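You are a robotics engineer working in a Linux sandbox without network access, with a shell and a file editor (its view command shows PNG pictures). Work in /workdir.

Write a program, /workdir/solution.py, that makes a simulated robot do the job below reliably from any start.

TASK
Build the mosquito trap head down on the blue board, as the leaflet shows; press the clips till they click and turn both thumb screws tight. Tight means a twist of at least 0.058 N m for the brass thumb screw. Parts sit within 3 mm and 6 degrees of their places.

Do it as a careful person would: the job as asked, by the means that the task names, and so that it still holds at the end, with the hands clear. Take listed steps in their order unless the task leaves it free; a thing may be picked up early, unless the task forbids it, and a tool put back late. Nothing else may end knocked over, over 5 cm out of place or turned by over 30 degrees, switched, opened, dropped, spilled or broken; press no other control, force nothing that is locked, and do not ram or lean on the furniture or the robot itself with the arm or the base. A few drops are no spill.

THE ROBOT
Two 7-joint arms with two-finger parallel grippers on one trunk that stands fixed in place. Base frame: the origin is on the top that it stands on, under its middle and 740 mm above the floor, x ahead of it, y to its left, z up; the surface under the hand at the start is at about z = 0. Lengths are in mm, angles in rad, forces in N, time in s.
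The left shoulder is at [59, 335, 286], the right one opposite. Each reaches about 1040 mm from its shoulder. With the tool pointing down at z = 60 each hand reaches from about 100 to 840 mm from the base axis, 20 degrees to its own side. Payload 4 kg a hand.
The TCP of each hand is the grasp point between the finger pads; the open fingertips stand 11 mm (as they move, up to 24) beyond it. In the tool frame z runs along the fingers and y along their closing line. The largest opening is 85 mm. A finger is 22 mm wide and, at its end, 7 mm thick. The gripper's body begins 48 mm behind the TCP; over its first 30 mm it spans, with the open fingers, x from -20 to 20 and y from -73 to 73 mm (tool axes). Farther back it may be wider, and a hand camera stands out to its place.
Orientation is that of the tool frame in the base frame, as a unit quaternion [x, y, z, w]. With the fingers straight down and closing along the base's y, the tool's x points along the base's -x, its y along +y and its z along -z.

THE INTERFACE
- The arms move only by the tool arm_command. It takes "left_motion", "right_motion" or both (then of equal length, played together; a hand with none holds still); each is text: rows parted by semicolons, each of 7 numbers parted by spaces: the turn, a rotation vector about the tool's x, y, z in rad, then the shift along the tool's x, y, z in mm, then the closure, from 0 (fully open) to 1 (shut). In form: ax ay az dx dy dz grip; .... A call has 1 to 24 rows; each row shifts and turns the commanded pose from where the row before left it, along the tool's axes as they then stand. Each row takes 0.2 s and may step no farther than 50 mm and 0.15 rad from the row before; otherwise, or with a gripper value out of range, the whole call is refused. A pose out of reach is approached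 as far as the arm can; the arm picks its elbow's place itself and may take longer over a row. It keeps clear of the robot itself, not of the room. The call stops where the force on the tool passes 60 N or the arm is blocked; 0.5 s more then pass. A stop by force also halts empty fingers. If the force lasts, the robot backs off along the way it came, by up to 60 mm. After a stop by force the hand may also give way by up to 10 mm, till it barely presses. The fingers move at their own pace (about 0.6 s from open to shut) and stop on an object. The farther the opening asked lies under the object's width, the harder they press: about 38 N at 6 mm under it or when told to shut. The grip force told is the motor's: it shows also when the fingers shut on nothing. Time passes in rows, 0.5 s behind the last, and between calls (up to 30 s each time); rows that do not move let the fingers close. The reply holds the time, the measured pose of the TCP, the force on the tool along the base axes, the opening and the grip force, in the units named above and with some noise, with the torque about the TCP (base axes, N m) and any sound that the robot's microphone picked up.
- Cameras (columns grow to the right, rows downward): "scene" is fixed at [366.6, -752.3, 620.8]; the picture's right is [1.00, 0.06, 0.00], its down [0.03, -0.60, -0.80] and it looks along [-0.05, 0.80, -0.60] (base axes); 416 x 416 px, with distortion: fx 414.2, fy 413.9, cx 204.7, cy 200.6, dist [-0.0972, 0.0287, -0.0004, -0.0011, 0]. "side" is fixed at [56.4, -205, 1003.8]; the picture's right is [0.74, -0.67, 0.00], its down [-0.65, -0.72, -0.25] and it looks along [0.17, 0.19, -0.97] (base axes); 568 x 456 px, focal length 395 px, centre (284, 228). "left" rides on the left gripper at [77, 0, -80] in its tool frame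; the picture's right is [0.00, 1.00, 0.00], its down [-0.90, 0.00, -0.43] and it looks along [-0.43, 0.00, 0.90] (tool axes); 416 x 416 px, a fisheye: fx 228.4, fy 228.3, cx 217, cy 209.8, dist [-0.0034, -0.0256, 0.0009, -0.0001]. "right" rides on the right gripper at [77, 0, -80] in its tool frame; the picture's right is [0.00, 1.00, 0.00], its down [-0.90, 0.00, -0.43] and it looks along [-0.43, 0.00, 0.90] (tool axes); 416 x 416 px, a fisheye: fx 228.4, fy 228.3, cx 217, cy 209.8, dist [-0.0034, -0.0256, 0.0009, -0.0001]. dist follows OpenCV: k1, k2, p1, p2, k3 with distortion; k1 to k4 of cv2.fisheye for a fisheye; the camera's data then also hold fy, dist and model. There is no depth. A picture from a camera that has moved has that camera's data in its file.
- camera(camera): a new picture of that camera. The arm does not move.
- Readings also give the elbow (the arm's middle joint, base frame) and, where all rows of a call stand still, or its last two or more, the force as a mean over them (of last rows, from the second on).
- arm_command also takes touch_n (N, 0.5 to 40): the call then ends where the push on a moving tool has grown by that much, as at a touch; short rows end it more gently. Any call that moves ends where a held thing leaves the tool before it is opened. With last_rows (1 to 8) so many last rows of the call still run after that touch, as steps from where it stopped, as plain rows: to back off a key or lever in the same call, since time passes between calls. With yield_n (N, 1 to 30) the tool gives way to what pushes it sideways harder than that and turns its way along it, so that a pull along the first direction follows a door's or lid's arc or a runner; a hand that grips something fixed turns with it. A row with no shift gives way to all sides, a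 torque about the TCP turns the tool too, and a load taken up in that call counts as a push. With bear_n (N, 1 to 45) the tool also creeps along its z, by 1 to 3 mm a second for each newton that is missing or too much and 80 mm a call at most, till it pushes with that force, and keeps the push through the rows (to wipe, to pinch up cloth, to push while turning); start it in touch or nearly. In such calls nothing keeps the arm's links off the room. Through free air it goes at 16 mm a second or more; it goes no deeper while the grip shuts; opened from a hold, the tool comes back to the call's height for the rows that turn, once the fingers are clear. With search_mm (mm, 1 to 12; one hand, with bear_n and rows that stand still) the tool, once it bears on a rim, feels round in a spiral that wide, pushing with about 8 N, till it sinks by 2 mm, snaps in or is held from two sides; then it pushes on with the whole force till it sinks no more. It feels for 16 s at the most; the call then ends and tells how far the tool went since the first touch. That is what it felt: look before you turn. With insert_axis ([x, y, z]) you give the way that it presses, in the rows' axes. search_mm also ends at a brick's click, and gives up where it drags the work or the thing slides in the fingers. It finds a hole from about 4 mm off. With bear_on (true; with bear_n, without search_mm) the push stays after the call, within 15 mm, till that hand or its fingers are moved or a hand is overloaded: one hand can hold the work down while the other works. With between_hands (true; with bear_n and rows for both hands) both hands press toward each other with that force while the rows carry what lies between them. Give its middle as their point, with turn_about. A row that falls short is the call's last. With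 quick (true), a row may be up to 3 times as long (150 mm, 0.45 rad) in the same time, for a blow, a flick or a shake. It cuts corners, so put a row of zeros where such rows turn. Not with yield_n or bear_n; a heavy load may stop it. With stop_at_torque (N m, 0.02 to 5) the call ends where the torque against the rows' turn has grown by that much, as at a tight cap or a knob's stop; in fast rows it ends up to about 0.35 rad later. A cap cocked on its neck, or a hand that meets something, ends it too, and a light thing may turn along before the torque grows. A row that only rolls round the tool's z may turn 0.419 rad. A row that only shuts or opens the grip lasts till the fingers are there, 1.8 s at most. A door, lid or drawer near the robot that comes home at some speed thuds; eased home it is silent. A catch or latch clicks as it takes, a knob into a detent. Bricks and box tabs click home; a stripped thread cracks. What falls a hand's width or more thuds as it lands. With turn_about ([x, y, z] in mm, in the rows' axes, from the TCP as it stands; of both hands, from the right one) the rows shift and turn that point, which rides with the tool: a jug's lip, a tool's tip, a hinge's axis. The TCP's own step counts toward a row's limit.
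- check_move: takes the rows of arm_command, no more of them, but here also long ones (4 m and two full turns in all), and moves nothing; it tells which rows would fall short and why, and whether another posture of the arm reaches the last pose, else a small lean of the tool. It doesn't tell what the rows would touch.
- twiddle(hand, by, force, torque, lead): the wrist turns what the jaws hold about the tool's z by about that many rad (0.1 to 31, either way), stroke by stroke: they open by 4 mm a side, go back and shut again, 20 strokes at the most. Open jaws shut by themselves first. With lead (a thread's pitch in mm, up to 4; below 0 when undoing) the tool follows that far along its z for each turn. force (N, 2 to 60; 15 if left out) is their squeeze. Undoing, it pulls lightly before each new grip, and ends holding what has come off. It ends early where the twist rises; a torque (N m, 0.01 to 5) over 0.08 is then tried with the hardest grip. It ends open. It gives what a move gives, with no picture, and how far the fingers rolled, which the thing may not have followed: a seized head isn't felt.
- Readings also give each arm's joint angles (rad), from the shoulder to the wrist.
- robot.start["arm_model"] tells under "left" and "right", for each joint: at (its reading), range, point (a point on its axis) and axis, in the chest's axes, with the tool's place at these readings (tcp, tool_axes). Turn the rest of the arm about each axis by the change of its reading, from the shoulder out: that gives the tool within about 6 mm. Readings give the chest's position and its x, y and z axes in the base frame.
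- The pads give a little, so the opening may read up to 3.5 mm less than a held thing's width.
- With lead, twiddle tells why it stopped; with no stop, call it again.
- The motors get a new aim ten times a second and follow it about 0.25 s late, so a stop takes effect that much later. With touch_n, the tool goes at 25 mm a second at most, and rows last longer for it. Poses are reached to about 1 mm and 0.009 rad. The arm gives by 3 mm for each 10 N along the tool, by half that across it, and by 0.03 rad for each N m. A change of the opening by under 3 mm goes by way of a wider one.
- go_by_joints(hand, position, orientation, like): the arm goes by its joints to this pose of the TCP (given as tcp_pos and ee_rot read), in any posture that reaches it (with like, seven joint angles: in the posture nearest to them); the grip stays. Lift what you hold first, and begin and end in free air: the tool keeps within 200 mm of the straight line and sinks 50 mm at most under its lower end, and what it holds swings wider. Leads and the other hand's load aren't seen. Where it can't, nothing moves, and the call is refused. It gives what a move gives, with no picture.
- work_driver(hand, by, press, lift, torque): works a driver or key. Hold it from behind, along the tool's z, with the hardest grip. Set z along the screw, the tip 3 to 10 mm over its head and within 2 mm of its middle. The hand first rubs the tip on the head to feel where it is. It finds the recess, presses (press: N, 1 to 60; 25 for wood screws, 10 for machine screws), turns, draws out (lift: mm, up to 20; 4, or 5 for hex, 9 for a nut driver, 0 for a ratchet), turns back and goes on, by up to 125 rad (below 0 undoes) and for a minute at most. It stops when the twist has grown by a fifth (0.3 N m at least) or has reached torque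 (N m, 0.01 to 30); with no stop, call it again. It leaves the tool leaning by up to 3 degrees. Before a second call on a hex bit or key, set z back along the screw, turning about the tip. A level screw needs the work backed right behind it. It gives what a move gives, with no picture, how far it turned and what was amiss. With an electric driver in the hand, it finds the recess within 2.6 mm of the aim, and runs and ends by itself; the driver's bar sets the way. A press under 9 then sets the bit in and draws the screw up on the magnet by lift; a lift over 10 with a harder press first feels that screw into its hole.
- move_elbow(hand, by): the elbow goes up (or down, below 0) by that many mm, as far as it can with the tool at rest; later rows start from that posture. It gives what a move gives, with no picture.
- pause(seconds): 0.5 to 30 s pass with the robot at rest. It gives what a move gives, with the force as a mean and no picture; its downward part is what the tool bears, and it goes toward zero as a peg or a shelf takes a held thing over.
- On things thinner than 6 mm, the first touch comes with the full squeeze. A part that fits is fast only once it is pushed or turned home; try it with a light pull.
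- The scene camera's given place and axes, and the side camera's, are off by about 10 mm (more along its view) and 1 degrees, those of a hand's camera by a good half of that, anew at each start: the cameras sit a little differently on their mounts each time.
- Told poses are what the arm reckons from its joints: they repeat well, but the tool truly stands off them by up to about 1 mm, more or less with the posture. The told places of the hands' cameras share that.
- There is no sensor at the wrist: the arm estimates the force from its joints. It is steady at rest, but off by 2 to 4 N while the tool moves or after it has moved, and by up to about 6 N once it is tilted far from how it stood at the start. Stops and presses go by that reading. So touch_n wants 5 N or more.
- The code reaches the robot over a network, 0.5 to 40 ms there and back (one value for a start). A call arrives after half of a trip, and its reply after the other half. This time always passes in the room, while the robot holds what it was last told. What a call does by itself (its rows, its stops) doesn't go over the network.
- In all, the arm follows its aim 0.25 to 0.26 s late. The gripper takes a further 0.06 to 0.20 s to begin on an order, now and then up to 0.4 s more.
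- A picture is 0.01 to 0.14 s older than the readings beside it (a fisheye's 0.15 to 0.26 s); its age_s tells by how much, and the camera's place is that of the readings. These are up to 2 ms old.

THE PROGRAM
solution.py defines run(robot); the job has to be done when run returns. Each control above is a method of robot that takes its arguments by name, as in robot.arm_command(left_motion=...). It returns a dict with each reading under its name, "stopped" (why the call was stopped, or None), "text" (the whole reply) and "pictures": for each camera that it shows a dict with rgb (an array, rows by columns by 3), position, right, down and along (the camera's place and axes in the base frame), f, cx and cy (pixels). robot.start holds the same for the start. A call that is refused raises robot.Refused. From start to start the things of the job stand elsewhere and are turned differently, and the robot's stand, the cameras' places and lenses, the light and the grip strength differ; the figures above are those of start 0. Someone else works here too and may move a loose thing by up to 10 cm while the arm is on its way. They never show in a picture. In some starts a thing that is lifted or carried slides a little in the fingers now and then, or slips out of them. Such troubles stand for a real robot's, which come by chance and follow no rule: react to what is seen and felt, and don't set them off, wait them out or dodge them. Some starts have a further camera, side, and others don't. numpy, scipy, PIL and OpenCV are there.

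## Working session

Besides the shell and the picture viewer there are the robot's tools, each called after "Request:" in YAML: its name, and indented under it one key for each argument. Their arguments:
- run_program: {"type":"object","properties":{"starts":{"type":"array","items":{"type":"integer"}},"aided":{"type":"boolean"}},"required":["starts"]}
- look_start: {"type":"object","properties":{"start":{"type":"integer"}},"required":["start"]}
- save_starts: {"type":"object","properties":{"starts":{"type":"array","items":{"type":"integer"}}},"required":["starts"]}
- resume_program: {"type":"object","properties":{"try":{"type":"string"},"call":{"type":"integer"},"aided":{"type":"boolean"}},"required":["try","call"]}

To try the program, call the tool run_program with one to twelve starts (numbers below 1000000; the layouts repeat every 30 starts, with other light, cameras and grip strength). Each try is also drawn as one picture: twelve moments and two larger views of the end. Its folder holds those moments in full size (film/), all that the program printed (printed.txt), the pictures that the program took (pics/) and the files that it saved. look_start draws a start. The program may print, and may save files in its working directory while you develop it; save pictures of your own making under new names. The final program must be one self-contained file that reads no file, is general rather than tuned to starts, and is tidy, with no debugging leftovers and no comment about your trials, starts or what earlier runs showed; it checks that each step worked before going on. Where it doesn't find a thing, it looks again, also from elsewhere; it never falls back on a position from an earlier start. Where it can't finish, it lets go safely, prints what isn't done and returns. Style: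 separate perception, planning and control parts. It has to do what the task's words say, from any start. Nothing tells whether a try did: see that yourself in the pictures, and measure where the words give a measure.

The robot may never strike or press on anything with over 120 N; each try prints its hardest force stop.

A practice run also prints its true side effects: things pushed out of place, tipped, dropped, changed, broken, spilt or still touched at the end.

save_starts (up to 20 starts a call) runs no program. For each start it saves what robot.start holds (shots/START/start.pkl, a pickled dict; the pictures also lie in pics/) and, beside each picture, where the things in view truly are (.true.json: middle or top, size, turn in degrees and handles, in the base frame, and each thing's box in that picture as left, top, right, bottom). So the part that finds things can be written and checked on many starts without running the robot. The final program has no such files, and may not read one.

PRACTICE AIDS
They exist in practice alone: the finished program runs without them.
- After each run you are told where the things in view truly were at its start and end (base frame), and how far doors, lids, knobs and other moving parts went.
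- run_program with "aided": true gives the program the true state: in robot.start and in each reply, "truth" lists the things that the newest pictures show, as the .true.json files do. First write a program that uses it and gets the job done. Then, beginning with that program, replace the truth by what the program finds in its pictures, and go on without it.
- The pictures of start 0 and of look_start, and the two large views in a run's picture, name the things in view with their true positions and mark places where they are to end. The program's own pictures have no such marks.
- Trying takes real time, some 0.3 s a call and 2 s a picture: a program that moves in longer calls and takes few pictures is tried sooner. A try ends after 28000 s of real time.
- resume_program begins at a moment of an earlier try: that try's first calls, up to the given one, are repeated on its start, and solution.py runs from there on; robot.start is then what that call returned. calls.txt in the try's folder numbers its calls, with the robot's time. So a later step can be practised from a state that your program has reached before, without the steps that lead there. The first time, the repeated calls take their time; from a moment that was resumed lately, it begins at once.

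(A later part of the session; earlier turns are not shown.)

```bash
cd /workdir && cat src/d_planning.py
```

```text
# ======================================================================================
# Planning
# ======================================================================================

DOWN = pose(pitch=180)          # the tool pointing down, closing along y, its camera behind
WRIST = np.array([0, 0, -310.0, 1])     # in the tool frame
WRIST_RANGE = (285, 715)        # from the shoulder
APPROACH = 45.0                 # height over a grasp from which the part is looked at
APPROACH_SPARE = 16.0           # how much wider than the part the fingers come down
STATION_GAP = 2.0               # height over the board at which a part is let go


@dataclass
class Grasp:
    """A way to hold a part, and where it is to be brought so."""
    side: int               # 1 for the left arm, -1 for the right
    tool: np.ndarray        # the tool in the part's frame
    pinch: np.ndarray       # the point between the pads, in the part's frame
    width: float            # between the pads
    goal: np.ndarray        # the part in the head's frame, as it is let go


def angles_of(tools):
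    """Tool poses as their places and their yaws, leans and rolls from pointing down."""
    turns = tools @ DOWN
    leans = -np.degrees(np.arcsin(np.clip(turns[..., 2, 0], -1, 1)))
    rolls = np.degrees(np.arctan2(turns[..., 2, 1], turns[..., 2, 2]))
    return np.concatenate([tools[..., :3, 3], np.stack([yaw_of(turns), leans, rolls], -1)], -1)


def tool_of(angles):
    return pose(*angles) @ DOWN


def line_between(start, goal, pace, turn):
    """Places and angles from one tool pose to another, which never pass the wrist's limit."""
    ends = angles_of(np.array([start, goal]))
    change = np.abs(ends[1] - ends[0])
    return np.linspace(*ends, 2 + int(max(np.hypot(*change[:2]) / pace, change[3:].max() / turn)))


def upright_holds(part):
    """The tool poses in a part's frame by which it is held from above, with their pinch points."""
    for x, y, yaw in part.pinches:
        for turn in (0, 180):
            for lean in (0, 10, -10, 15, -15, 20, -20, 30, -30):
                # A leaning pad is shifted so that its lower corner stays at the same height.
                corner = np.sign(lean) * PAD * (1 - abs(lean) / 50), 0, part.tip - abs(lean) / 25
                yield (pose(x, y, yaw=yaw + turn) @ pose(*corner, pitch=lean)
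                       @ pose(-PAD * np.sign(lean), 0, fingertip(part.width)) @ DOWN,
                       np.array([x, y, part.tip + 5]))


def slanting_holds(part):
    """The holds of a fallen part. The pads clear the ground before and after a quarter turn."""
    toppled, height = part.toppled, part.size[2]
    for spin in part.alike(pose(yaw=toppled.yaw)):
        for turn in (0, 180):
            for slant in (30, 45, 60, 75, 90, 135, 150):
                across, along = PAD * np.abs([np.cos(np.radians(slant)), np.sin(np.radians(slant))])
                middle = ((across - toppled.depth + 1.5, 0, toppled.low + along) if slant <= 90 else
                          (across - toppled.depth - 1, 0, height - 1.5 - along))
                yield (spin @ pose(*middle, pitch=slant) @ pose(z=fingertip(toppled.width), yaw=turn)
                       @ DOWN, np.array([0, 0, min(part.tip + 5, middle[2] + 5)]))


class Planner:
    """Chooses grasps, viewpoints and routes that are in reach and keep clear of things."""

    def __init__(self, shoulders, scene):
        self.shoulders, self.scene = shoulders, scene

    def effort(self, side, tools):
        """How awkward tool poses are for an arm; infinite for those out of reach."""
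        stretch = np.linalg.norm((tools @ WRIST)[..., :3] - self.shoulders[side], axis=-1)
        yaw, lean, roll = np.moveaxis(angles_of(tools)[..., 3:], -1, 0)
        within = ((WRIST_RANGE[0] <= stretch) & (stretch <= WRIST_RANGE[1]) & (-92 <= side * yaw)
                  & (side * yaw <= 172) & (np.abs(lean) < 66) & (np.abs(roll) < 25))
        cost = (np.abs(yaw) / 120 + np.maximum(0, -side * yaw - 30) / 20 + np.abs(lean) / 30
                + np.abs(roll) / 10 + np.maximum(0, stretch - 540) / 150)
        return np.where(within, cost, np.inf)

    def ground(self, points):
        """The height of the board or table under the points; beyond the board the leaflet rises."""
        low, high = self.scene.board
        on_board = ((points[:, :2] > low - 25) & (points[:, :2] < high + 25)).all(1)
        return BOARD_TOP * on_board + 1.5 * np.maximum(0, points[:, 0] - high[0] - 20)

    def crowding(self, tool, openings, others, floor):
        """The cost of coming down to a pose and moving the fingers there; infinite for a clash."""
        points = np.vstack([apply(pose(z=rise) @ tool, gripper_probes(openings[0]))
                            for rise in (0, 20)])
        clearance = (points[:, 2] - np.minimum(self.ground(points), floor)).min()
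        clearance = min(clearance, (points[:, 2] - self.ground(points))[points[:, 2] > 25].min())
        for other in others:
            if np.linalg.norm(points[:, :2] - other.middle[:2], axis=1).min() < 90:
                inside = apply(inverse(other.pose), points)
                clearance = min(clearance, other.part.shape.distance(inside).min())
        tips = np.vstack([apply(tool, gripper_probes(opening)) for opening in openings])
        apart = tips[tips[:, 2] < tips[:, 2].min() + 8, None] - self.scene.holders
        snagged = ((np.hypot(apart[..., 0], apart[..., 1]) < 4) & (apart[..., 2] < 0)).any()
        return np.inf if clearance < -2 else max(0, 2 - clearance) + 4 * snagged

    def grasps(self, thing, goals, others, most=8):
        """Ways to bring a thing to any of the goals, each with its cost, the best first."""
        part, slanting = thing.part, thing.part.toppled and not thing.upright
        tools, pinches = map(np.array, zip(*(slanting_holds if slanting else upright_holds)(part)))
        width = part.toppled.width if slanting else part.width
        picks, places = thing.pose @ tools, self.scene.trap.pose @ np.array(goals)[:, None] @ tools
        twists = np.abs(angles_of(places)[..., 3] - angles_of(picks)[:, 3])
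        sides = list(self.shoulders)
        costs = np.array([self.effort(side, picks) + np.maximum(0, -side * picks[:, 1, 3]) / 50
                          + self.effort(side, places) + twists / 100 for side in sides])
        floor = min(BOARD_TOP, thing.hull()[:, 2].min())
        rated, at_pick = [], {}
        for index in np.argsort(costs, axis=None)[:60 * most]:
            arm, goal, hold = np.unravel_index(index, costs.shape)
            cost = costs[arm, goal, hold]
            if cost >= (rated[most - 1][0] if len(rated) >= most else np.inf):
                break
            if hold not in at_pick:
                at_pick[hold] = self.crowding(picks[hold], (width + APPROACH_SPARE, width), others, floor)
            cost += at_pick[hold]
            if np.isfinite(cost):
                cost += self.crowding(places[goal, hold], (width + part.spare,), others, BOARD_TOP)
            if np.isfinite(cost):
                rated.append((cost, Grasp(sides[arm], tools[hold], pinches[hold], width, goals[goal])))
                rated.sort(key=lambda each: each[0])
        return rated[:most]

    def stations(self, thing, goals, others):
        """Poses on free spots of the board from which a thing could go straight to a goal."""
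        low, high = self.scene.board
        spots = lattice(low + 40, high - 60, BOARD_TOP, 20)
        marks = np.vstack([self.scene.holders, *[other.hull() for other in others]])
        room = np.array([np.linalg.norm(marks[:, :2] - spot[:2], axis=1).min() for spot in spots])
        worth = np.minimum(room, 90) - np.linalg.norm(spots - thing.middle, axis=1) / 12
        worth[room < np.hypot(*thing.part.size[:2]) + 25] = -np.inf
        rest, rated = thing.part.rests[0 if thing.upright else -1], []
        for _ in range(5):
            if np.isfinite(worth.max()):
                spot = spots[worth.argmax()]
                worth[np.linalg.norm(spots - spot, axis=1) < 80] = -np.inf
                for yaw in range(0, 360, 30):
                    station = Thing(thing.part, pose(*spot, yaw) @ rest)
                    rated += [(cost, station) for cost, _ in self.grasps(station, goals, others, 1)]
        return [station for _, station in sorted(rated, key=lambda each: each[0])]

    def over(self, side, point, height, yaw=0.0):
        """The least leaning tool pose in reach that points at a point from some height."""
        tools = np.array([tool_of([*point, yaw, lean, 0]) @ pose(z=-height)
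                          for lean in (0, 10, 20, 30, -10, -20, -30)])
        return tools[np.isfinite(self.effort(side, tools)).argmax()]

    def lookouts(self, near):
        """Places over which to look for a thing, the nearest first, and the height to look from."""
        low, high = self.scene.board
        places = [low + (high - low) * (x, y) for x in (0.2, 0.7) for y in (0.08, 0.36, 0.64, 0.92)]
        places.sort(key=lambda place: np.linalg.norm(place - near))
        tops = [thing.hull()[:, 2].max() for thing in self.scene.others()]
        return [np.clip(near, low, high), *places], max(180, max(tops, default=0) + 50)

    def route(self, start, goal, probes, things):
        """Tool poses from one to another, just high enough to clear the things on the way."""
        line = line_between(start, goal, 25, 8)
        blocks = []
        for hull in (thing.hull() for thing in things):
            middle = hull[:, :2].mean(0)
            blocks.append((middle, np.linalg.norm(hull[:, :2] - middle, axis=1).max(), hull[:, 2].max()))
        heights = []
        for angles in line:
            points = apply(tool_of(angles), probes)
            floor = np.maximum(self.ground(points), BOARD_TOP + 18)
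            for middle, radius, top in blocks:
                close = np.linalg.norm(points[:, :2] - middle, axis=1) < radius + 25
                floor[close] = np.maximum(floor[close], top)
            heights.append(angles[2] + max(0, (floor + 20 - points[:, 2]).max()))
        apart = np.abs(np.subtract.outer(range(len(line)), range(len(line))))
        line[:, 2] = (np.array(heights) - 30 * np.maximum(apart - 1, 0)).max(1)
        return [tool_of(angles) for angles in line] + [goal]
```

```bash
cd /workdir && cat src/e_control.py src/f_job.py; cat dev/wrap.py dev/build.py
```

```text
# ======================================================================================
# Control: the arms
# ======================================================================================

class Trouble(Exception):
    """A step went wrong."""


class Dropped(Trouble):
    """The part is no longer in the fingers."""


class Arm:
    """One arm with its gripper and camera. Rows are relative, so it keeps track of its aim."""

    def __init__(self, robot, name, sounds):
        self.robot, self.name, self.sounds = robot, name, sounds
        self.side = 1 if name == "left" else -1
        self.shoulder = np.add(robot.start["chest position"], (59, 335 * self.side, 0))
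        self.reading = robot.start
        self.aim = self.pose
        self.closure = max(0.0, 1 - self.opening / 85)
        self.mount = CAMERA_IN_TOOL

    @property
    def pose(self):
        matrix = pose(*self.reading[f"{self.name}_tcp_pos"])
        matrix[:3, :3] = Rotation.from_quat(self.reading[f"{self.name}_ee_rot"]).as_matrix()
        return matrix

    @property
    def opening(self):
        return self.reading[f"{self.name}_grip_width"]

    @property
    def push(self):
        """The upward force on the tool."""
        return self.reading[f"{self.name}_contact_force"][2]

    def holds(self, width):
        return -min(3.6, 0.6 * width) < self.opening - width < 2.5

    def call(self, control, **arguments):
        reply = getattr(self.robot, control)(**arguments)
        self.sounds += [line for line in reply["text"].splitlines() if line.startswith("heard")]
        if f"{self.name}_tcp_pos" in reply:
            self.reading = reply
        return reply

    def _motion(self, rows):
        return {f"{self.name}_motion": "; ".join(" ".join(f"{value:.5f}" for value in row) for row in rows)}

    def _rows(self, poses, pace, turn=0.14):
        rows, aim = [], self.aim
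        for goal in poses:
            spin = Rotation.from_matrix(aim[:3, :3].T @ goal[:3, :3]).as_rotvec()
            shift = goal[:3, 3] - aim[:3, 3]
            count = int(np.ceil(max(np.linalg.norm(shift) / pace, np.linalg.norm(spin) / turn) - 1e-6))
            for k in range(count):
                axes = aim[:3, :3] @ Rotation.from_rotvec(spin * k / count).as_matrix()
                rows.append([*spin / count, *axes.T @ shift / count, self.closure])
            aim = goal
        return rows

    def send(self, rows, **options):
        """Plays rows. Returns whether they ended at a touch that was asked for."""
        for first in range(0, len(rows), 24):
            reply = self.call("arm_command", **self._motion(rows[first:first + 24]), **options)
            if reply["stopped"] or "out of reach" in reply["text"]:
                self.aim = self.pose
                if "left the tool" in reply["text"]:
                    raise Dropped("it slipped out of the fingers")
                if "as much as was asked" in reply["text"]:
                    return True
                raise Trouble(f"the {self.name} arm was stopped: {reply['stopped'] or 'out of reach'}")
        return False

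    def move(self, *poses, pace=45.0, settle=0, **options):
        rows = self._rows(poses, pace) + [[0] * 6 + [self.closure]] * settle
        self.aim = poses[-1]
        touched = self.send(rows, **options)
        if settle and not touched:
            error = inverse(self.aim) @ self.pose
            spin = np.degrees(Rotation.from_matrix(error[:3, :3]).as_rotvec())
            self.aim = self.aim @ nudge([*0.4 * error[:3, 3], *0.5 * spin])
        return touched

    def rise(self, by, **options):
        return self.move(pose(z=by) @ self.aim, **options)

    def reaches(self, *poses):
        """Whether the arm can follow a short list of poses."""
        rows = self._rows(poses, 1000, 1.0)
        return not rows or "short" not in self.call("check_move", **self._motion(rows))["text"]

    def open_to(self, width):
        closure = float(np.clip(1 - width / 85, 0, 1))
        if abs(closure - self.closure) > 1e-3:
            self.closure = closure
            self.move(self.aim, settle=1)

    def raise_elbow(self):
        self.call("move_elbow", hand=self.name, by=100)

    def elbow_is_out(self):
        return self.side * (self.reading[f"{self.name}_elbow"][1] - self.shoulder[1]) > 125

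    def view_of(self, picture):
        return View(picture, self.pose[:3, 3], self.opening, self.mount)

    def look(self):
        return self.view_of(self.call("camera", camera=self.name)["pictures"][self.name])

    def stroke(self, width, sink):
        """Grips lightly, turns clockwise as far as the wrist goes, opens and turns back."""
        light, self.closure = 1 - (width - 2.5) / 85, 1 - (width + 8) / 85
        self.aim = self.aim @ pose(z=sink)
        self.send([[0, 0, 0, 0, 0, sink, light]] + [[0, 0, STROKE / 10, 0, 0, 0, light]] * 10
                  + [[0] * 6 + [self.closure]] + [[0, 0, -STROKE / 10, 0, 0, 0, self.closure]] * 10)

    def twist_tight(self):
        """Turns what is between the fingers a little further. Returns whether it has come tight."""
        reply = self.call("twiddle", hand=self.name, by=3, force=15, torque=TIGHT_TWIST, lead=THREAD_PITCH)
        self.aim, self.closure = self.pose, 1 - self.opening / 85
        if "hold nothing" in reply["text"]:
            raise Trouble("the screw is not between the fingers")
        return "rose to the torque" in reply["text"]


STROKE = 4.1            # rad
TIGHT_TWIST = 0.12      # N m; twice what counts as tight, and well short of stripping the thread


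# ======================================================================================
# Control: the job
# ======================================================================================

SURE = 0.36             # the quality from which a fit is believed
ATTEMPTS = 5


def levelled(where):
    """A pose without the slight tilt that is only measuring noise."""
    return pose(*where[:3, 3], yaw_of(where)) if tilt_of(where) < 2.5 else where


def gap_between(part, one, other):
    """How far a part's farthest point lies apart in two poses."""
    turn = wrap(yaw_of(one) - yaw_of(other), part.period) if part.period else 0
    return np.linalg.norm(one[:3, 3] - other[:3, 3]) + abs(np.radians(turn)) * part.size[0]


class Builder:
    """Finds the parts and fits them one by one, checking each step."""

    def __init__(self, robot):
        self.robot, self.sounds = robot, []
        self.arms = {arm.side: arm for arm in (Arm(robot, name, self.sounds) for name in ("left", "right"))}
        self.planner = None
        self.loose = []             # the things that wait on the board
        self.trap = None
        self.fitted = 0             # how many of the seats are filled
        self.at_work = None         # the arm that last measured the trap; the other is parked
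        self.load = None            # the thing in its fingers, with its pose in the tool frame

    def build(self):
        self.survey()
        for part, seat in SEATS:
            for attempt in range(1, ATTEMPTS + 1):
                try:
                    self.install(part, seat)
                    break
                except Trouble as trouble:
                    print(f"{part.name}: {trouble}")
                    if attempt == ATTEMPTS:
                        raise
                    self.let_go()
            self.fitted += 1

    # ---- Getting about

    def things(self):
        return self.loose + [self.trap] * bool(self.trap)

    def travel(self, arm, goal, pace=45.0):
        probes = gripper_probes(max(arm.opening, 85 * (1 - arm.closure)))
        if self.load:
            probes = np.vstack([probes, self.load.hull()])
        arm.move(*self.planner.route(arm.aim, goal, probes, self.things()), pace=pace, settle=2)

    def park(self, arm):
        low, high = self.planner.board
        middle = (low + high) / 2
        self.travel(arm, tool_of([middle[0] + 50, middle[1] + 300 * arm.side, 260, 0, 0, 0]))

    def take_turn(self, arm):
        """Makes way for an arm, which then measures the trap with its own camera."""
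        if self.at_work is not arm:
            self.park(self.arms[-arm.side])
            self.at_work = arm
            self.measure_trap(arm)
        if arm.elbow_is_out():
            arm.raise_elbow()

    # ---- Finding things

    def survey(self):
        """Finds the board, calibrates both cameras over it and lists what lies on it."""
        arms = self.arms.values()
        board = find_board([arm.view_of(self.robot.start["pictures"][arm.name]) for arm in arms])
        if board is None:
            for arm in arms:
                arm.move(tool_of([400, 200 * arm.side, 350, 0, 0, 0]), settle=2)
            board = find_board([arm.look() for arm in arms])
        if board is None:
            raise Trouble("the blue board is not in sight")
        self.planner = Planner({arm.side: arm.shoulder for arm in arms}, board)
        middle, half = board.mean(0), (board[1] - board[0]) / 2
        views = []
        for arm in arms:
            arm.move(tool_of([middle[0] + 55, middle[1] + 0.6 * half[1] * arm.side, 220, 0, 0, 0]), settle=2)
            arm.raise_elbow()
            self.calibrate(arm)
            views.append(arm.look())
        found = [(each, part) for view in views for part in PARTS.values()
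                 for each in search(view, part, self.in_sight(view, BOARD_TOP + part.raised),
                                    np.eye(4), part.period)]
        for each, part in sorted(found, key=lambda pair: -pair[0].quality):
            thing = Thing(part, levelled(each.pose))
            if (each.quality > SURE + 0.08 and not self.taken(thing)
                    and sum(other.part is part for other in self.loose) < part.count):
                self.loose.append(thing)
        self.trap = self.next_thing(PARTS["head"])
        self.loose.remove(self.trap)

    def calibrate(self, arm):
        for shift in (0, -60, -60):
            arm.move(pose(x=shift / 2, y=shift * arm.side) @ arm.aim, settle=2)
            views = []
            for opening in (30, 58, 85):
                arm.open_to(opening)
                views.append(arm.look())
            mount, support = calibrate(views)
            if support > 0.6:
                arm.mount = mount
                return
        raise Trouble(f"the {arm.name} camera does not show its gripper")

    def in_sight(self, view, z, reach=260):
        low, high = self.planner.board
        return [tile for tile in tiles(low, high, z) if np.abs(tile[:2] - view.tool[:2, 3]).max() < reach]

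    def taken(self, thing):
        """Whether something else is known to be where a thing seems to be."""
        return any(np.linalg.norm((thing.middle - other.middle)[:2])
                   < max(16, min(thing.part.size[:2]) + min(other.part.size[:2]) - 8)
                   for other in self.things())

    def pick_out(self, view, part):
        """The best match for a part in a view that is not another, known thing."""
        fits = search(view, part, self.in_sight(view, BOARD_TOP + part.raised), np.eye(4), part.period)
        things = [Thing(part, levelled(each.pose)) for each in fits if each.quality > SURE + 0.08]
        return next((thing for thing in things if not self.taken(thing)), None)

    def hunt(self, part, near):
        """Looks for a part from several places, the nearest first."""
        low, high = self.planner.board
        places = [(x, y) for x in np.linspace(low[0], high[0], 5)[1::2] for y in np.linspace(low[1], high[1], 9)[1::2]]
        for place in [near, *sorted(places, key=lambda each: np.linalg.norm(np.subtract(each, near)))]:
            arm = self.arms[1 if place[1] > 0 else -1]
            tool = self.planner.over(arm.side, (*place, BOARD_TOP), 190)
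            if tool is not None:
                if self.at_work is not arm:
                    self.park(self.arms[-arm.side])
                    self.at_work = None
                arm.open_to(85)
                self.travel(arm, tool)
                thing = self.pick_out(arm.look(), part)
                if thing:
                    return thing
        raise Trouble(f"the {part.name} is nowhere to be seen")

    def next_thing(self, part):
        """A loose thing of a kind; it is looked for if none is known."""
        known = [thing for thing in self.loose if thing.part is part]
        if not known:
            near = self.at_work.pose[:2, 3] if self.at_work else self.planner.board.mean(0)
            known = [self.hunt(part, near)]
            self.loose += known
        return min(known, key=lambda thing: thing.middle[0] + thing.middle[1] / 10)

    def look_at_trap(self, arm, top):
        arm.open_to(70)
        self.travel(arm, self.planner.over(arm.side, (*self.trap.pose[:2, 3], top), 69))
        return arm.look()

    def measure_trap(self, arm, view=None):
        view = view or self.look_at_trap(arm, self.trap.hull()[:, 2].max())
        found = fit(view, self.trap.shape, self.trap.pose, (3, 3, 0.7, 0.3, 0.3, 2))
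        if found.quality < SURE:
            raise Trouble("the trap is not where it was")
        self.trap.pose = pose(*found.pose[:2, 3], BOARD_TOP, yaw_of(found.pose))
        if not self.fitted:
            self.trap.pose = plus_end(view, self.trap.pose)

    # ---- Fitting one part

    def install(self, part, seat):
        if not self.at_work:
            self.take_turn(self.arms[1 if self.next_thing(part).middle[1] > 0 else -1])
        thing, grasp = self.approach(part, seat)
        arm = self.arms[grasp.side]
        self.pick(arm, thing, grasp)
        heard = len(self.sounds)
        self.set_down(arm, part, grasp)
        if part.name == "screw":
            self.screw_in(seat)
        elif part.press and not any("snap" in sound for sound in self.sounds[heard:]):
            self.click(arm, part, grasp)
        self.confirm(self.at_work, part, seat)

    def choose(self, thing, seat):
        others = [other for other in self.loose if other is not thing]
        for grasp in self.planner.grasps(thing, seat, self.trap, others)[:12]:
            self.take_turn(self.arms[grasp.side])
            pick, place = thing.pose @ grasp.tool, self.trap.pose @ grasp.seat @ grasp.tool
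            if self.at_work.reaches(pose(z=APPROACH) @ pick, pick, pose(z=60) @ place, place):
                return grasp
        raise Trouble("no grasp of it is in reach")

    def approach(self, part, seat):
        """Brings the open hand over a part, till it is seen to lie still where it was expected."""
        for _ in range(8):
            thing = self.next_thing(part)
            grasp = self.choose(thing, seat)
            arm = self.at_work
            arm.open_to(part.width + APPROACH_SPARE)
            self.travel(arm, pose(z=APPROACH) @ thing.pose @ grasp.tool)
            view = arm.look()
            found = fit(view, part.shape, thing.pose, (4, 4, 0.7, 0.5, 0.5, 4))
            if found.quality > SURE:
                before, thing.pose = thing.pose, levelled(found.pose)
                if gap_between(part, before, thing.pose) < 5:
                    return thing, grasp
            else:
                self.loose.remove(thing)
                self.loose.append(self.pick_out(view, part) or self.hunt(part, thing.middle[:2]))
        raise Trouble("it does not lie still")

    def pick(self, arm, thing, grasp):
        part, goal = thing.part, thing.pose @ grasp.tool
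        arm.move(pose(z=APPROACH - 12) @ goal, pace=12)
        if arm.move(goal, pace=5, settle=1, touch_n=8):
            raise Trouble("the fingers met something on the way down")
        view = arm.look()
        found = fit(view, part.shape, thing.pose, (2, 2, 0.3, 0.3, 0.3, 2))
        if found.quality < SURE - 0.06 or gap_between(part, found.pose, thing.pose) > 4:
            raise Trouble("it is not between the fingers")
        arm.open_to(part.width - 10)
        if not arm.holds(part.width):
            raise Trouble(f"the fingers shut to {arm.opening} mm on it")
        offset = apply(inverse(view.tool) @ found.pose, grasp.pinch) - apply(inverse(grasp.tool), grasp.pinch)
        self.loose.remove(thing)
        self.load = Thing(part, pose(offset[0], 0, offset[2]) @ inverse(grasp.tool))
        arm.rise(20, pace=8)

    def measure_load(self, arm, grasp):
        """Looks how the part lies in the fingers, and where the trap is beyond it."""
        part, view = self.load.part, arm.look()
        if not arm.holds(part.width):
            raise Dropped("it slipped out of the fingers")
        pivot = view.tool @ pose(*apply(self.load.pose, grasp.pinch))
        small = part.size[0] < 10
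        spread = (0.35, 0.4, 1.2, 0.7, 1.0, 1.5) if small else (1.5, 0.6, 1.5, 1.0, 2.0, 2.0)
        found = fit(view, part.shape, view.tool @ self.load.pose, spread, pivot)
        if found.quality < SURE:
            found = fit(view, part.shape, view.tool @ self.load.pose, (4, 0.7, 4, 2, 8, 4), pivot)
        if found.quality > SURE - 0.06:
            self.load.pose = inverse(view.tool) @ found.pose
        view.obstacles.append((part.shape, view.tool @ self.load.pose))
        found = fit(view, self.trap.shape, self.trap.pose, (1.2, 1.2, 0.3, 0.2, 0.2, 0.7))
        if found.points > 130 and found.support > 0.55:
            self.trap.pose = pose(*found.pose[:2, 3], BOARD_TOP, yaw_of(found.pose))

    def set_down(self, arm, part, grasp):
        """Carries the part over its seat, lowers it gently and lets it go."""
        def at(height):
            return pose(z=height) @ self.trap.pose @ grasp.seat @ inverse(self.load.pose)

        self.travel(arm, at(part.entry), pace=35)
        for _ in range(3):
            self.measure_load(arm, grasp)
            arm.move(at(part.entry - 2), at(part.gap + 10), pace=6)
            arm.move(at(part.gap), pace=1.5, touch_n=5)
            if arm.pose[2, 3] < at(part.gap + 2.5)[2, 3] + 2 * (part.name == "screw"):
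                break
            arm.move(at(part.entry), pace=6, settle=2)
        else:
            raise Trouble("it does not go into its seat")
        arm.open_to(part.width + part.spare)
        self.load = None

    def click(self, arm, part, grasp):
        """Presses the part with the shut fingertips, a millimetre at a time, till it clicks."""
        face, most = part.press
        spot = grasp.pinch if part.name == "cage" else (0, 0)
        point = apply(self.trap.pose @ grasp.seat, (*spot[:2], face))
        top = apply(self.trap.pose @ grasp.seat, (0, 0, part.size[2]))[2]
        arm.rise(max(top, self.trap.hull()[:, 2].max()) + 12 + fingertip(0) - arm.aim[2, 3], pace=15)
        arm.open_to(0)
        yaw = wrap(yaw_of(self.trap.pose), 90) + (wrap(angles_of(arm.aim)[3], 180) // 45 in (1, -2)) * 90 * arm.side * (part.name == "cage")
        start = self.planner.over(arm.side, point, fingertip(0) + part.gap + 2.5, yaw)
        arm.move(pose(z=max(0, arm.aim[2, 3] - start[2, 3])) @ start, pace=30)
        arm.move(start, pace=10, settle=2)
        rest, heard = arm.push, len(self.sounds)
        for _ in range(18):
            arm.rise(-1)
            if len(self.sounds) > heard or arm.push - rest > most:
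                break
        arm.rise(20, pace=10)
        if not any("snap" in sound for sound in self.sounds[heard:]):
            raise Trouble("it does not click")

    def screw_in(self, seat):
        """Runs a screw down by long light strokes and then twists it tight."""
        part, arm = PARTS["screw"], self.arms[-1]
        travel = THREAD_PITCH * THREAD_TURNS
        if self.at_work is not arm:
            self.at_work.rise(30)
            self.take_turn(arm)
        tool = tool_of([*apply(self.trap.pose @ seat, (0, 0, part.tip + travel + fingertip(part.width))), 0, 0, 0])
        if np.abs(angles_of(arm.aim) - angles_of(tool)).max() > 4:
            arm.open_to(part.width + APPROACH_SPARE)
            self.travel(arm, pose(z=20) @ tool)
        arm.move(tool, pace=5, settle=1)
        strokes = int(np.ceil(2 * np.pi * THREAD_TURNS / STROKE))
        for _ in range(strokes):
            arm.stroke(part.width, travel / strokes)
        tight = any(arm.twist_tight() for _ in range(8))
        arm.rise(25, pace=10)
        if not tight:
            raise Trouble("it does not come tight")

    def confirm(self, arm, part, seat):
        """Checks in a picture that the part sits in its seat, and adds it to the trap."""
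        expected = self.trap.pose @ seat
        view = self.look_at_trap(arm, max(self.trap.hull()[:, 2].max(), expected[2, 3] + part.size[2]))
        view.obstacles.append((self.trap.shape, self.trap.pose))
        found = fit(view, part.shape, expected, (1.2, 1.2, 0.5, 0.5, 0.5, 2) if part.press else (1.5, 1.5, 1.5, 1.5, 1.5, 2))
        view.obstacles.pop()
        error = inverse(expected) @ found.pose
        if found.quality < SURE or not part.press and (np.abs(error[:3, 3]).max() > 4 or tilt_of(error) > 4):
            raise Trouble("it does not sit in its seat")
        self.trap = Thing(self.trap.part, self.trap.pose,
                          Shape.joined((self.trap.shape, np.eye(4)), (part.shape, seat)))
        found = fit(view, self.trap.shape, self.trap.pose, (2, 2, 0.7, 0.3, 0.3, 1.5))
        self.trap.pose = pose(*found.pose[:2, 3], BOARD_TOP, yaw_of(found.pose))

    # ---- Ending

    def let_go(self):
        """Frees the working hand and lifts it clear."""
        arm = self.at_work
        if arm:
            self.load = None
            arm.open_to(min(85, arm.opening + 10))
            arm.rise(40, pace=15)

    def withdraw(self):
        self.let_go()
        if self.planner:
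            for arm in self.arms.values():
                self.park(arm)


def run(robot):
    builder = Builder(robot)
    try:
        builder.build()
    except (Trouble, robot.Refused) as trouble:
        missing = ", ".join(part.name for part, _ in SEATS[builder.fitted:])
        print(f"Not finished ({trouble}). Still to fit: {missing}.")
    else:
        print("The trap is built.")
    builder.withdraw()


# ---- development logging
import json as _json, time as _time, traceback as _tb, sys as _sys
def _log(*a):
    with open('log.txt', 'a') as f: f.write(' '.join(' '.join(map(str, a)).split()) + '\n')
def _p(T): return '(%.1f %.1f %.1f y%.1f t%.1f)' % (*T[:3, 3], yaw_of(T), tilt_of(T))
def _names():
    f, out = _sys._getframe(2), []
    while f:
        if isinstance(f.f_locals.get('self'), Builder): out.append(f.f_code.co_name)
        f = f.f_back
    return out
_call = Arm.call
_count = [0]
def _logged(self, control, **kw):
    r = _call(self, control, **kw); who = (_names() or [''])[0]; _count[0] += 1
    known = ('clock', 'left_', 'right_', 'chest', 'left joints', 'right joints')
    extra = [l[:22] if 'as much as was asked' in l else l for l in r['text'].split('\n') if l and not l.startswith(known) and control != 'camera' and 'every row' not in l]
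    if control == 'camera':
        T = r.get('truth'); T = T['things'] if isinstance(T, dict) else T
        with open('looks.txt', 'a') as f: f.write(_json.dumps(dict(tag=who, call=_count[0], cam=self.name, p=self.pose[:3, 3].tolist(), w=float(self.opening), mount=self.mount.tolist(), truth=T), default=lambda a: np.asarray(a).tolist()) + '\n')
        _log('#%d' % _count[0], 'LOOK', who)
    elif control != 'check_move' or extra:
        a = angles_of(self.pose)
        _log('#%d %.1f' % (_count[0], self.reading['clock']), self.name[0], who, control if control != 'arm_command' else '', '(%.1f %.1f %.1f | %.0f %.0f %.0f)' % tuple(a), 'e', np.round((self.pose - self.aim)[:3, 3], 1), 'F', np.round(self.reading[self.name + '_contact_force'], 1), 'w', self.opening, 'el', int(self.reading[self.name + '_elbow'][1]), extra or '')
    return r
Arm.call = _logged
_fit = fit
def fit(view, shape, where, spread, frame=None):
    f = _fit(view, shape, where, spread, frame); who = _sys._getframe(1).f_code.co_name
    if isinstance(_sys._getframe(1).f_locals.get('self'), Builder):
        n = next((p.name for p in PARTS.values() if p.shape is shape), 'trap')
        _log('  FIT', who, n, _p(f.pose), 'd', np.round((f.pose - where)[:3, 3], 1), 's%.2f p%.2f n%d q%.2f' % (f.support, f.paint, f.points, f.quality))
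    return f
def _note(name, after=None):
    inner = getattr(Builder, name)
    def outer(self, *a, **k):
        if not after: _log('==', name, *[getattr(x, 'name', '') for x in a], 'cpu %.0f' % _time.process_time())
        try: r = inner(self, *a, **k)
        except Trouble as t: _log('!!', name, t); raise
        if after: _log('--', name, after(self, r))
        return r
    setattr(Builder, name, outer)
_note('install')
_note('survey', lambda s, r: [np.round(s.planner.board).tolist()] + [t.part.name + _p(t.pose) for t in s.things()])
_note('hunt', lambda s, r: r and _p(r.pose))
_note('pick_out', lambda s, r: r and _p(r.pose))
_run = run
def run(robot):
    try: _run(robot)
    except Exception: _log(_tb.format_exc()); raise
import glob,sys
s=''.join(open(f).read() for f in sorted(glob.glob('/workdir/src/[a-z]_*.py')))
if 'final' not in sys.argv: s+=open('/workdir/dev/wrap.py').read()
open('/workdir/solution.py','w').write(s); compile(s,'s','exec'); print(len(s.splitlines()),'lines')
```

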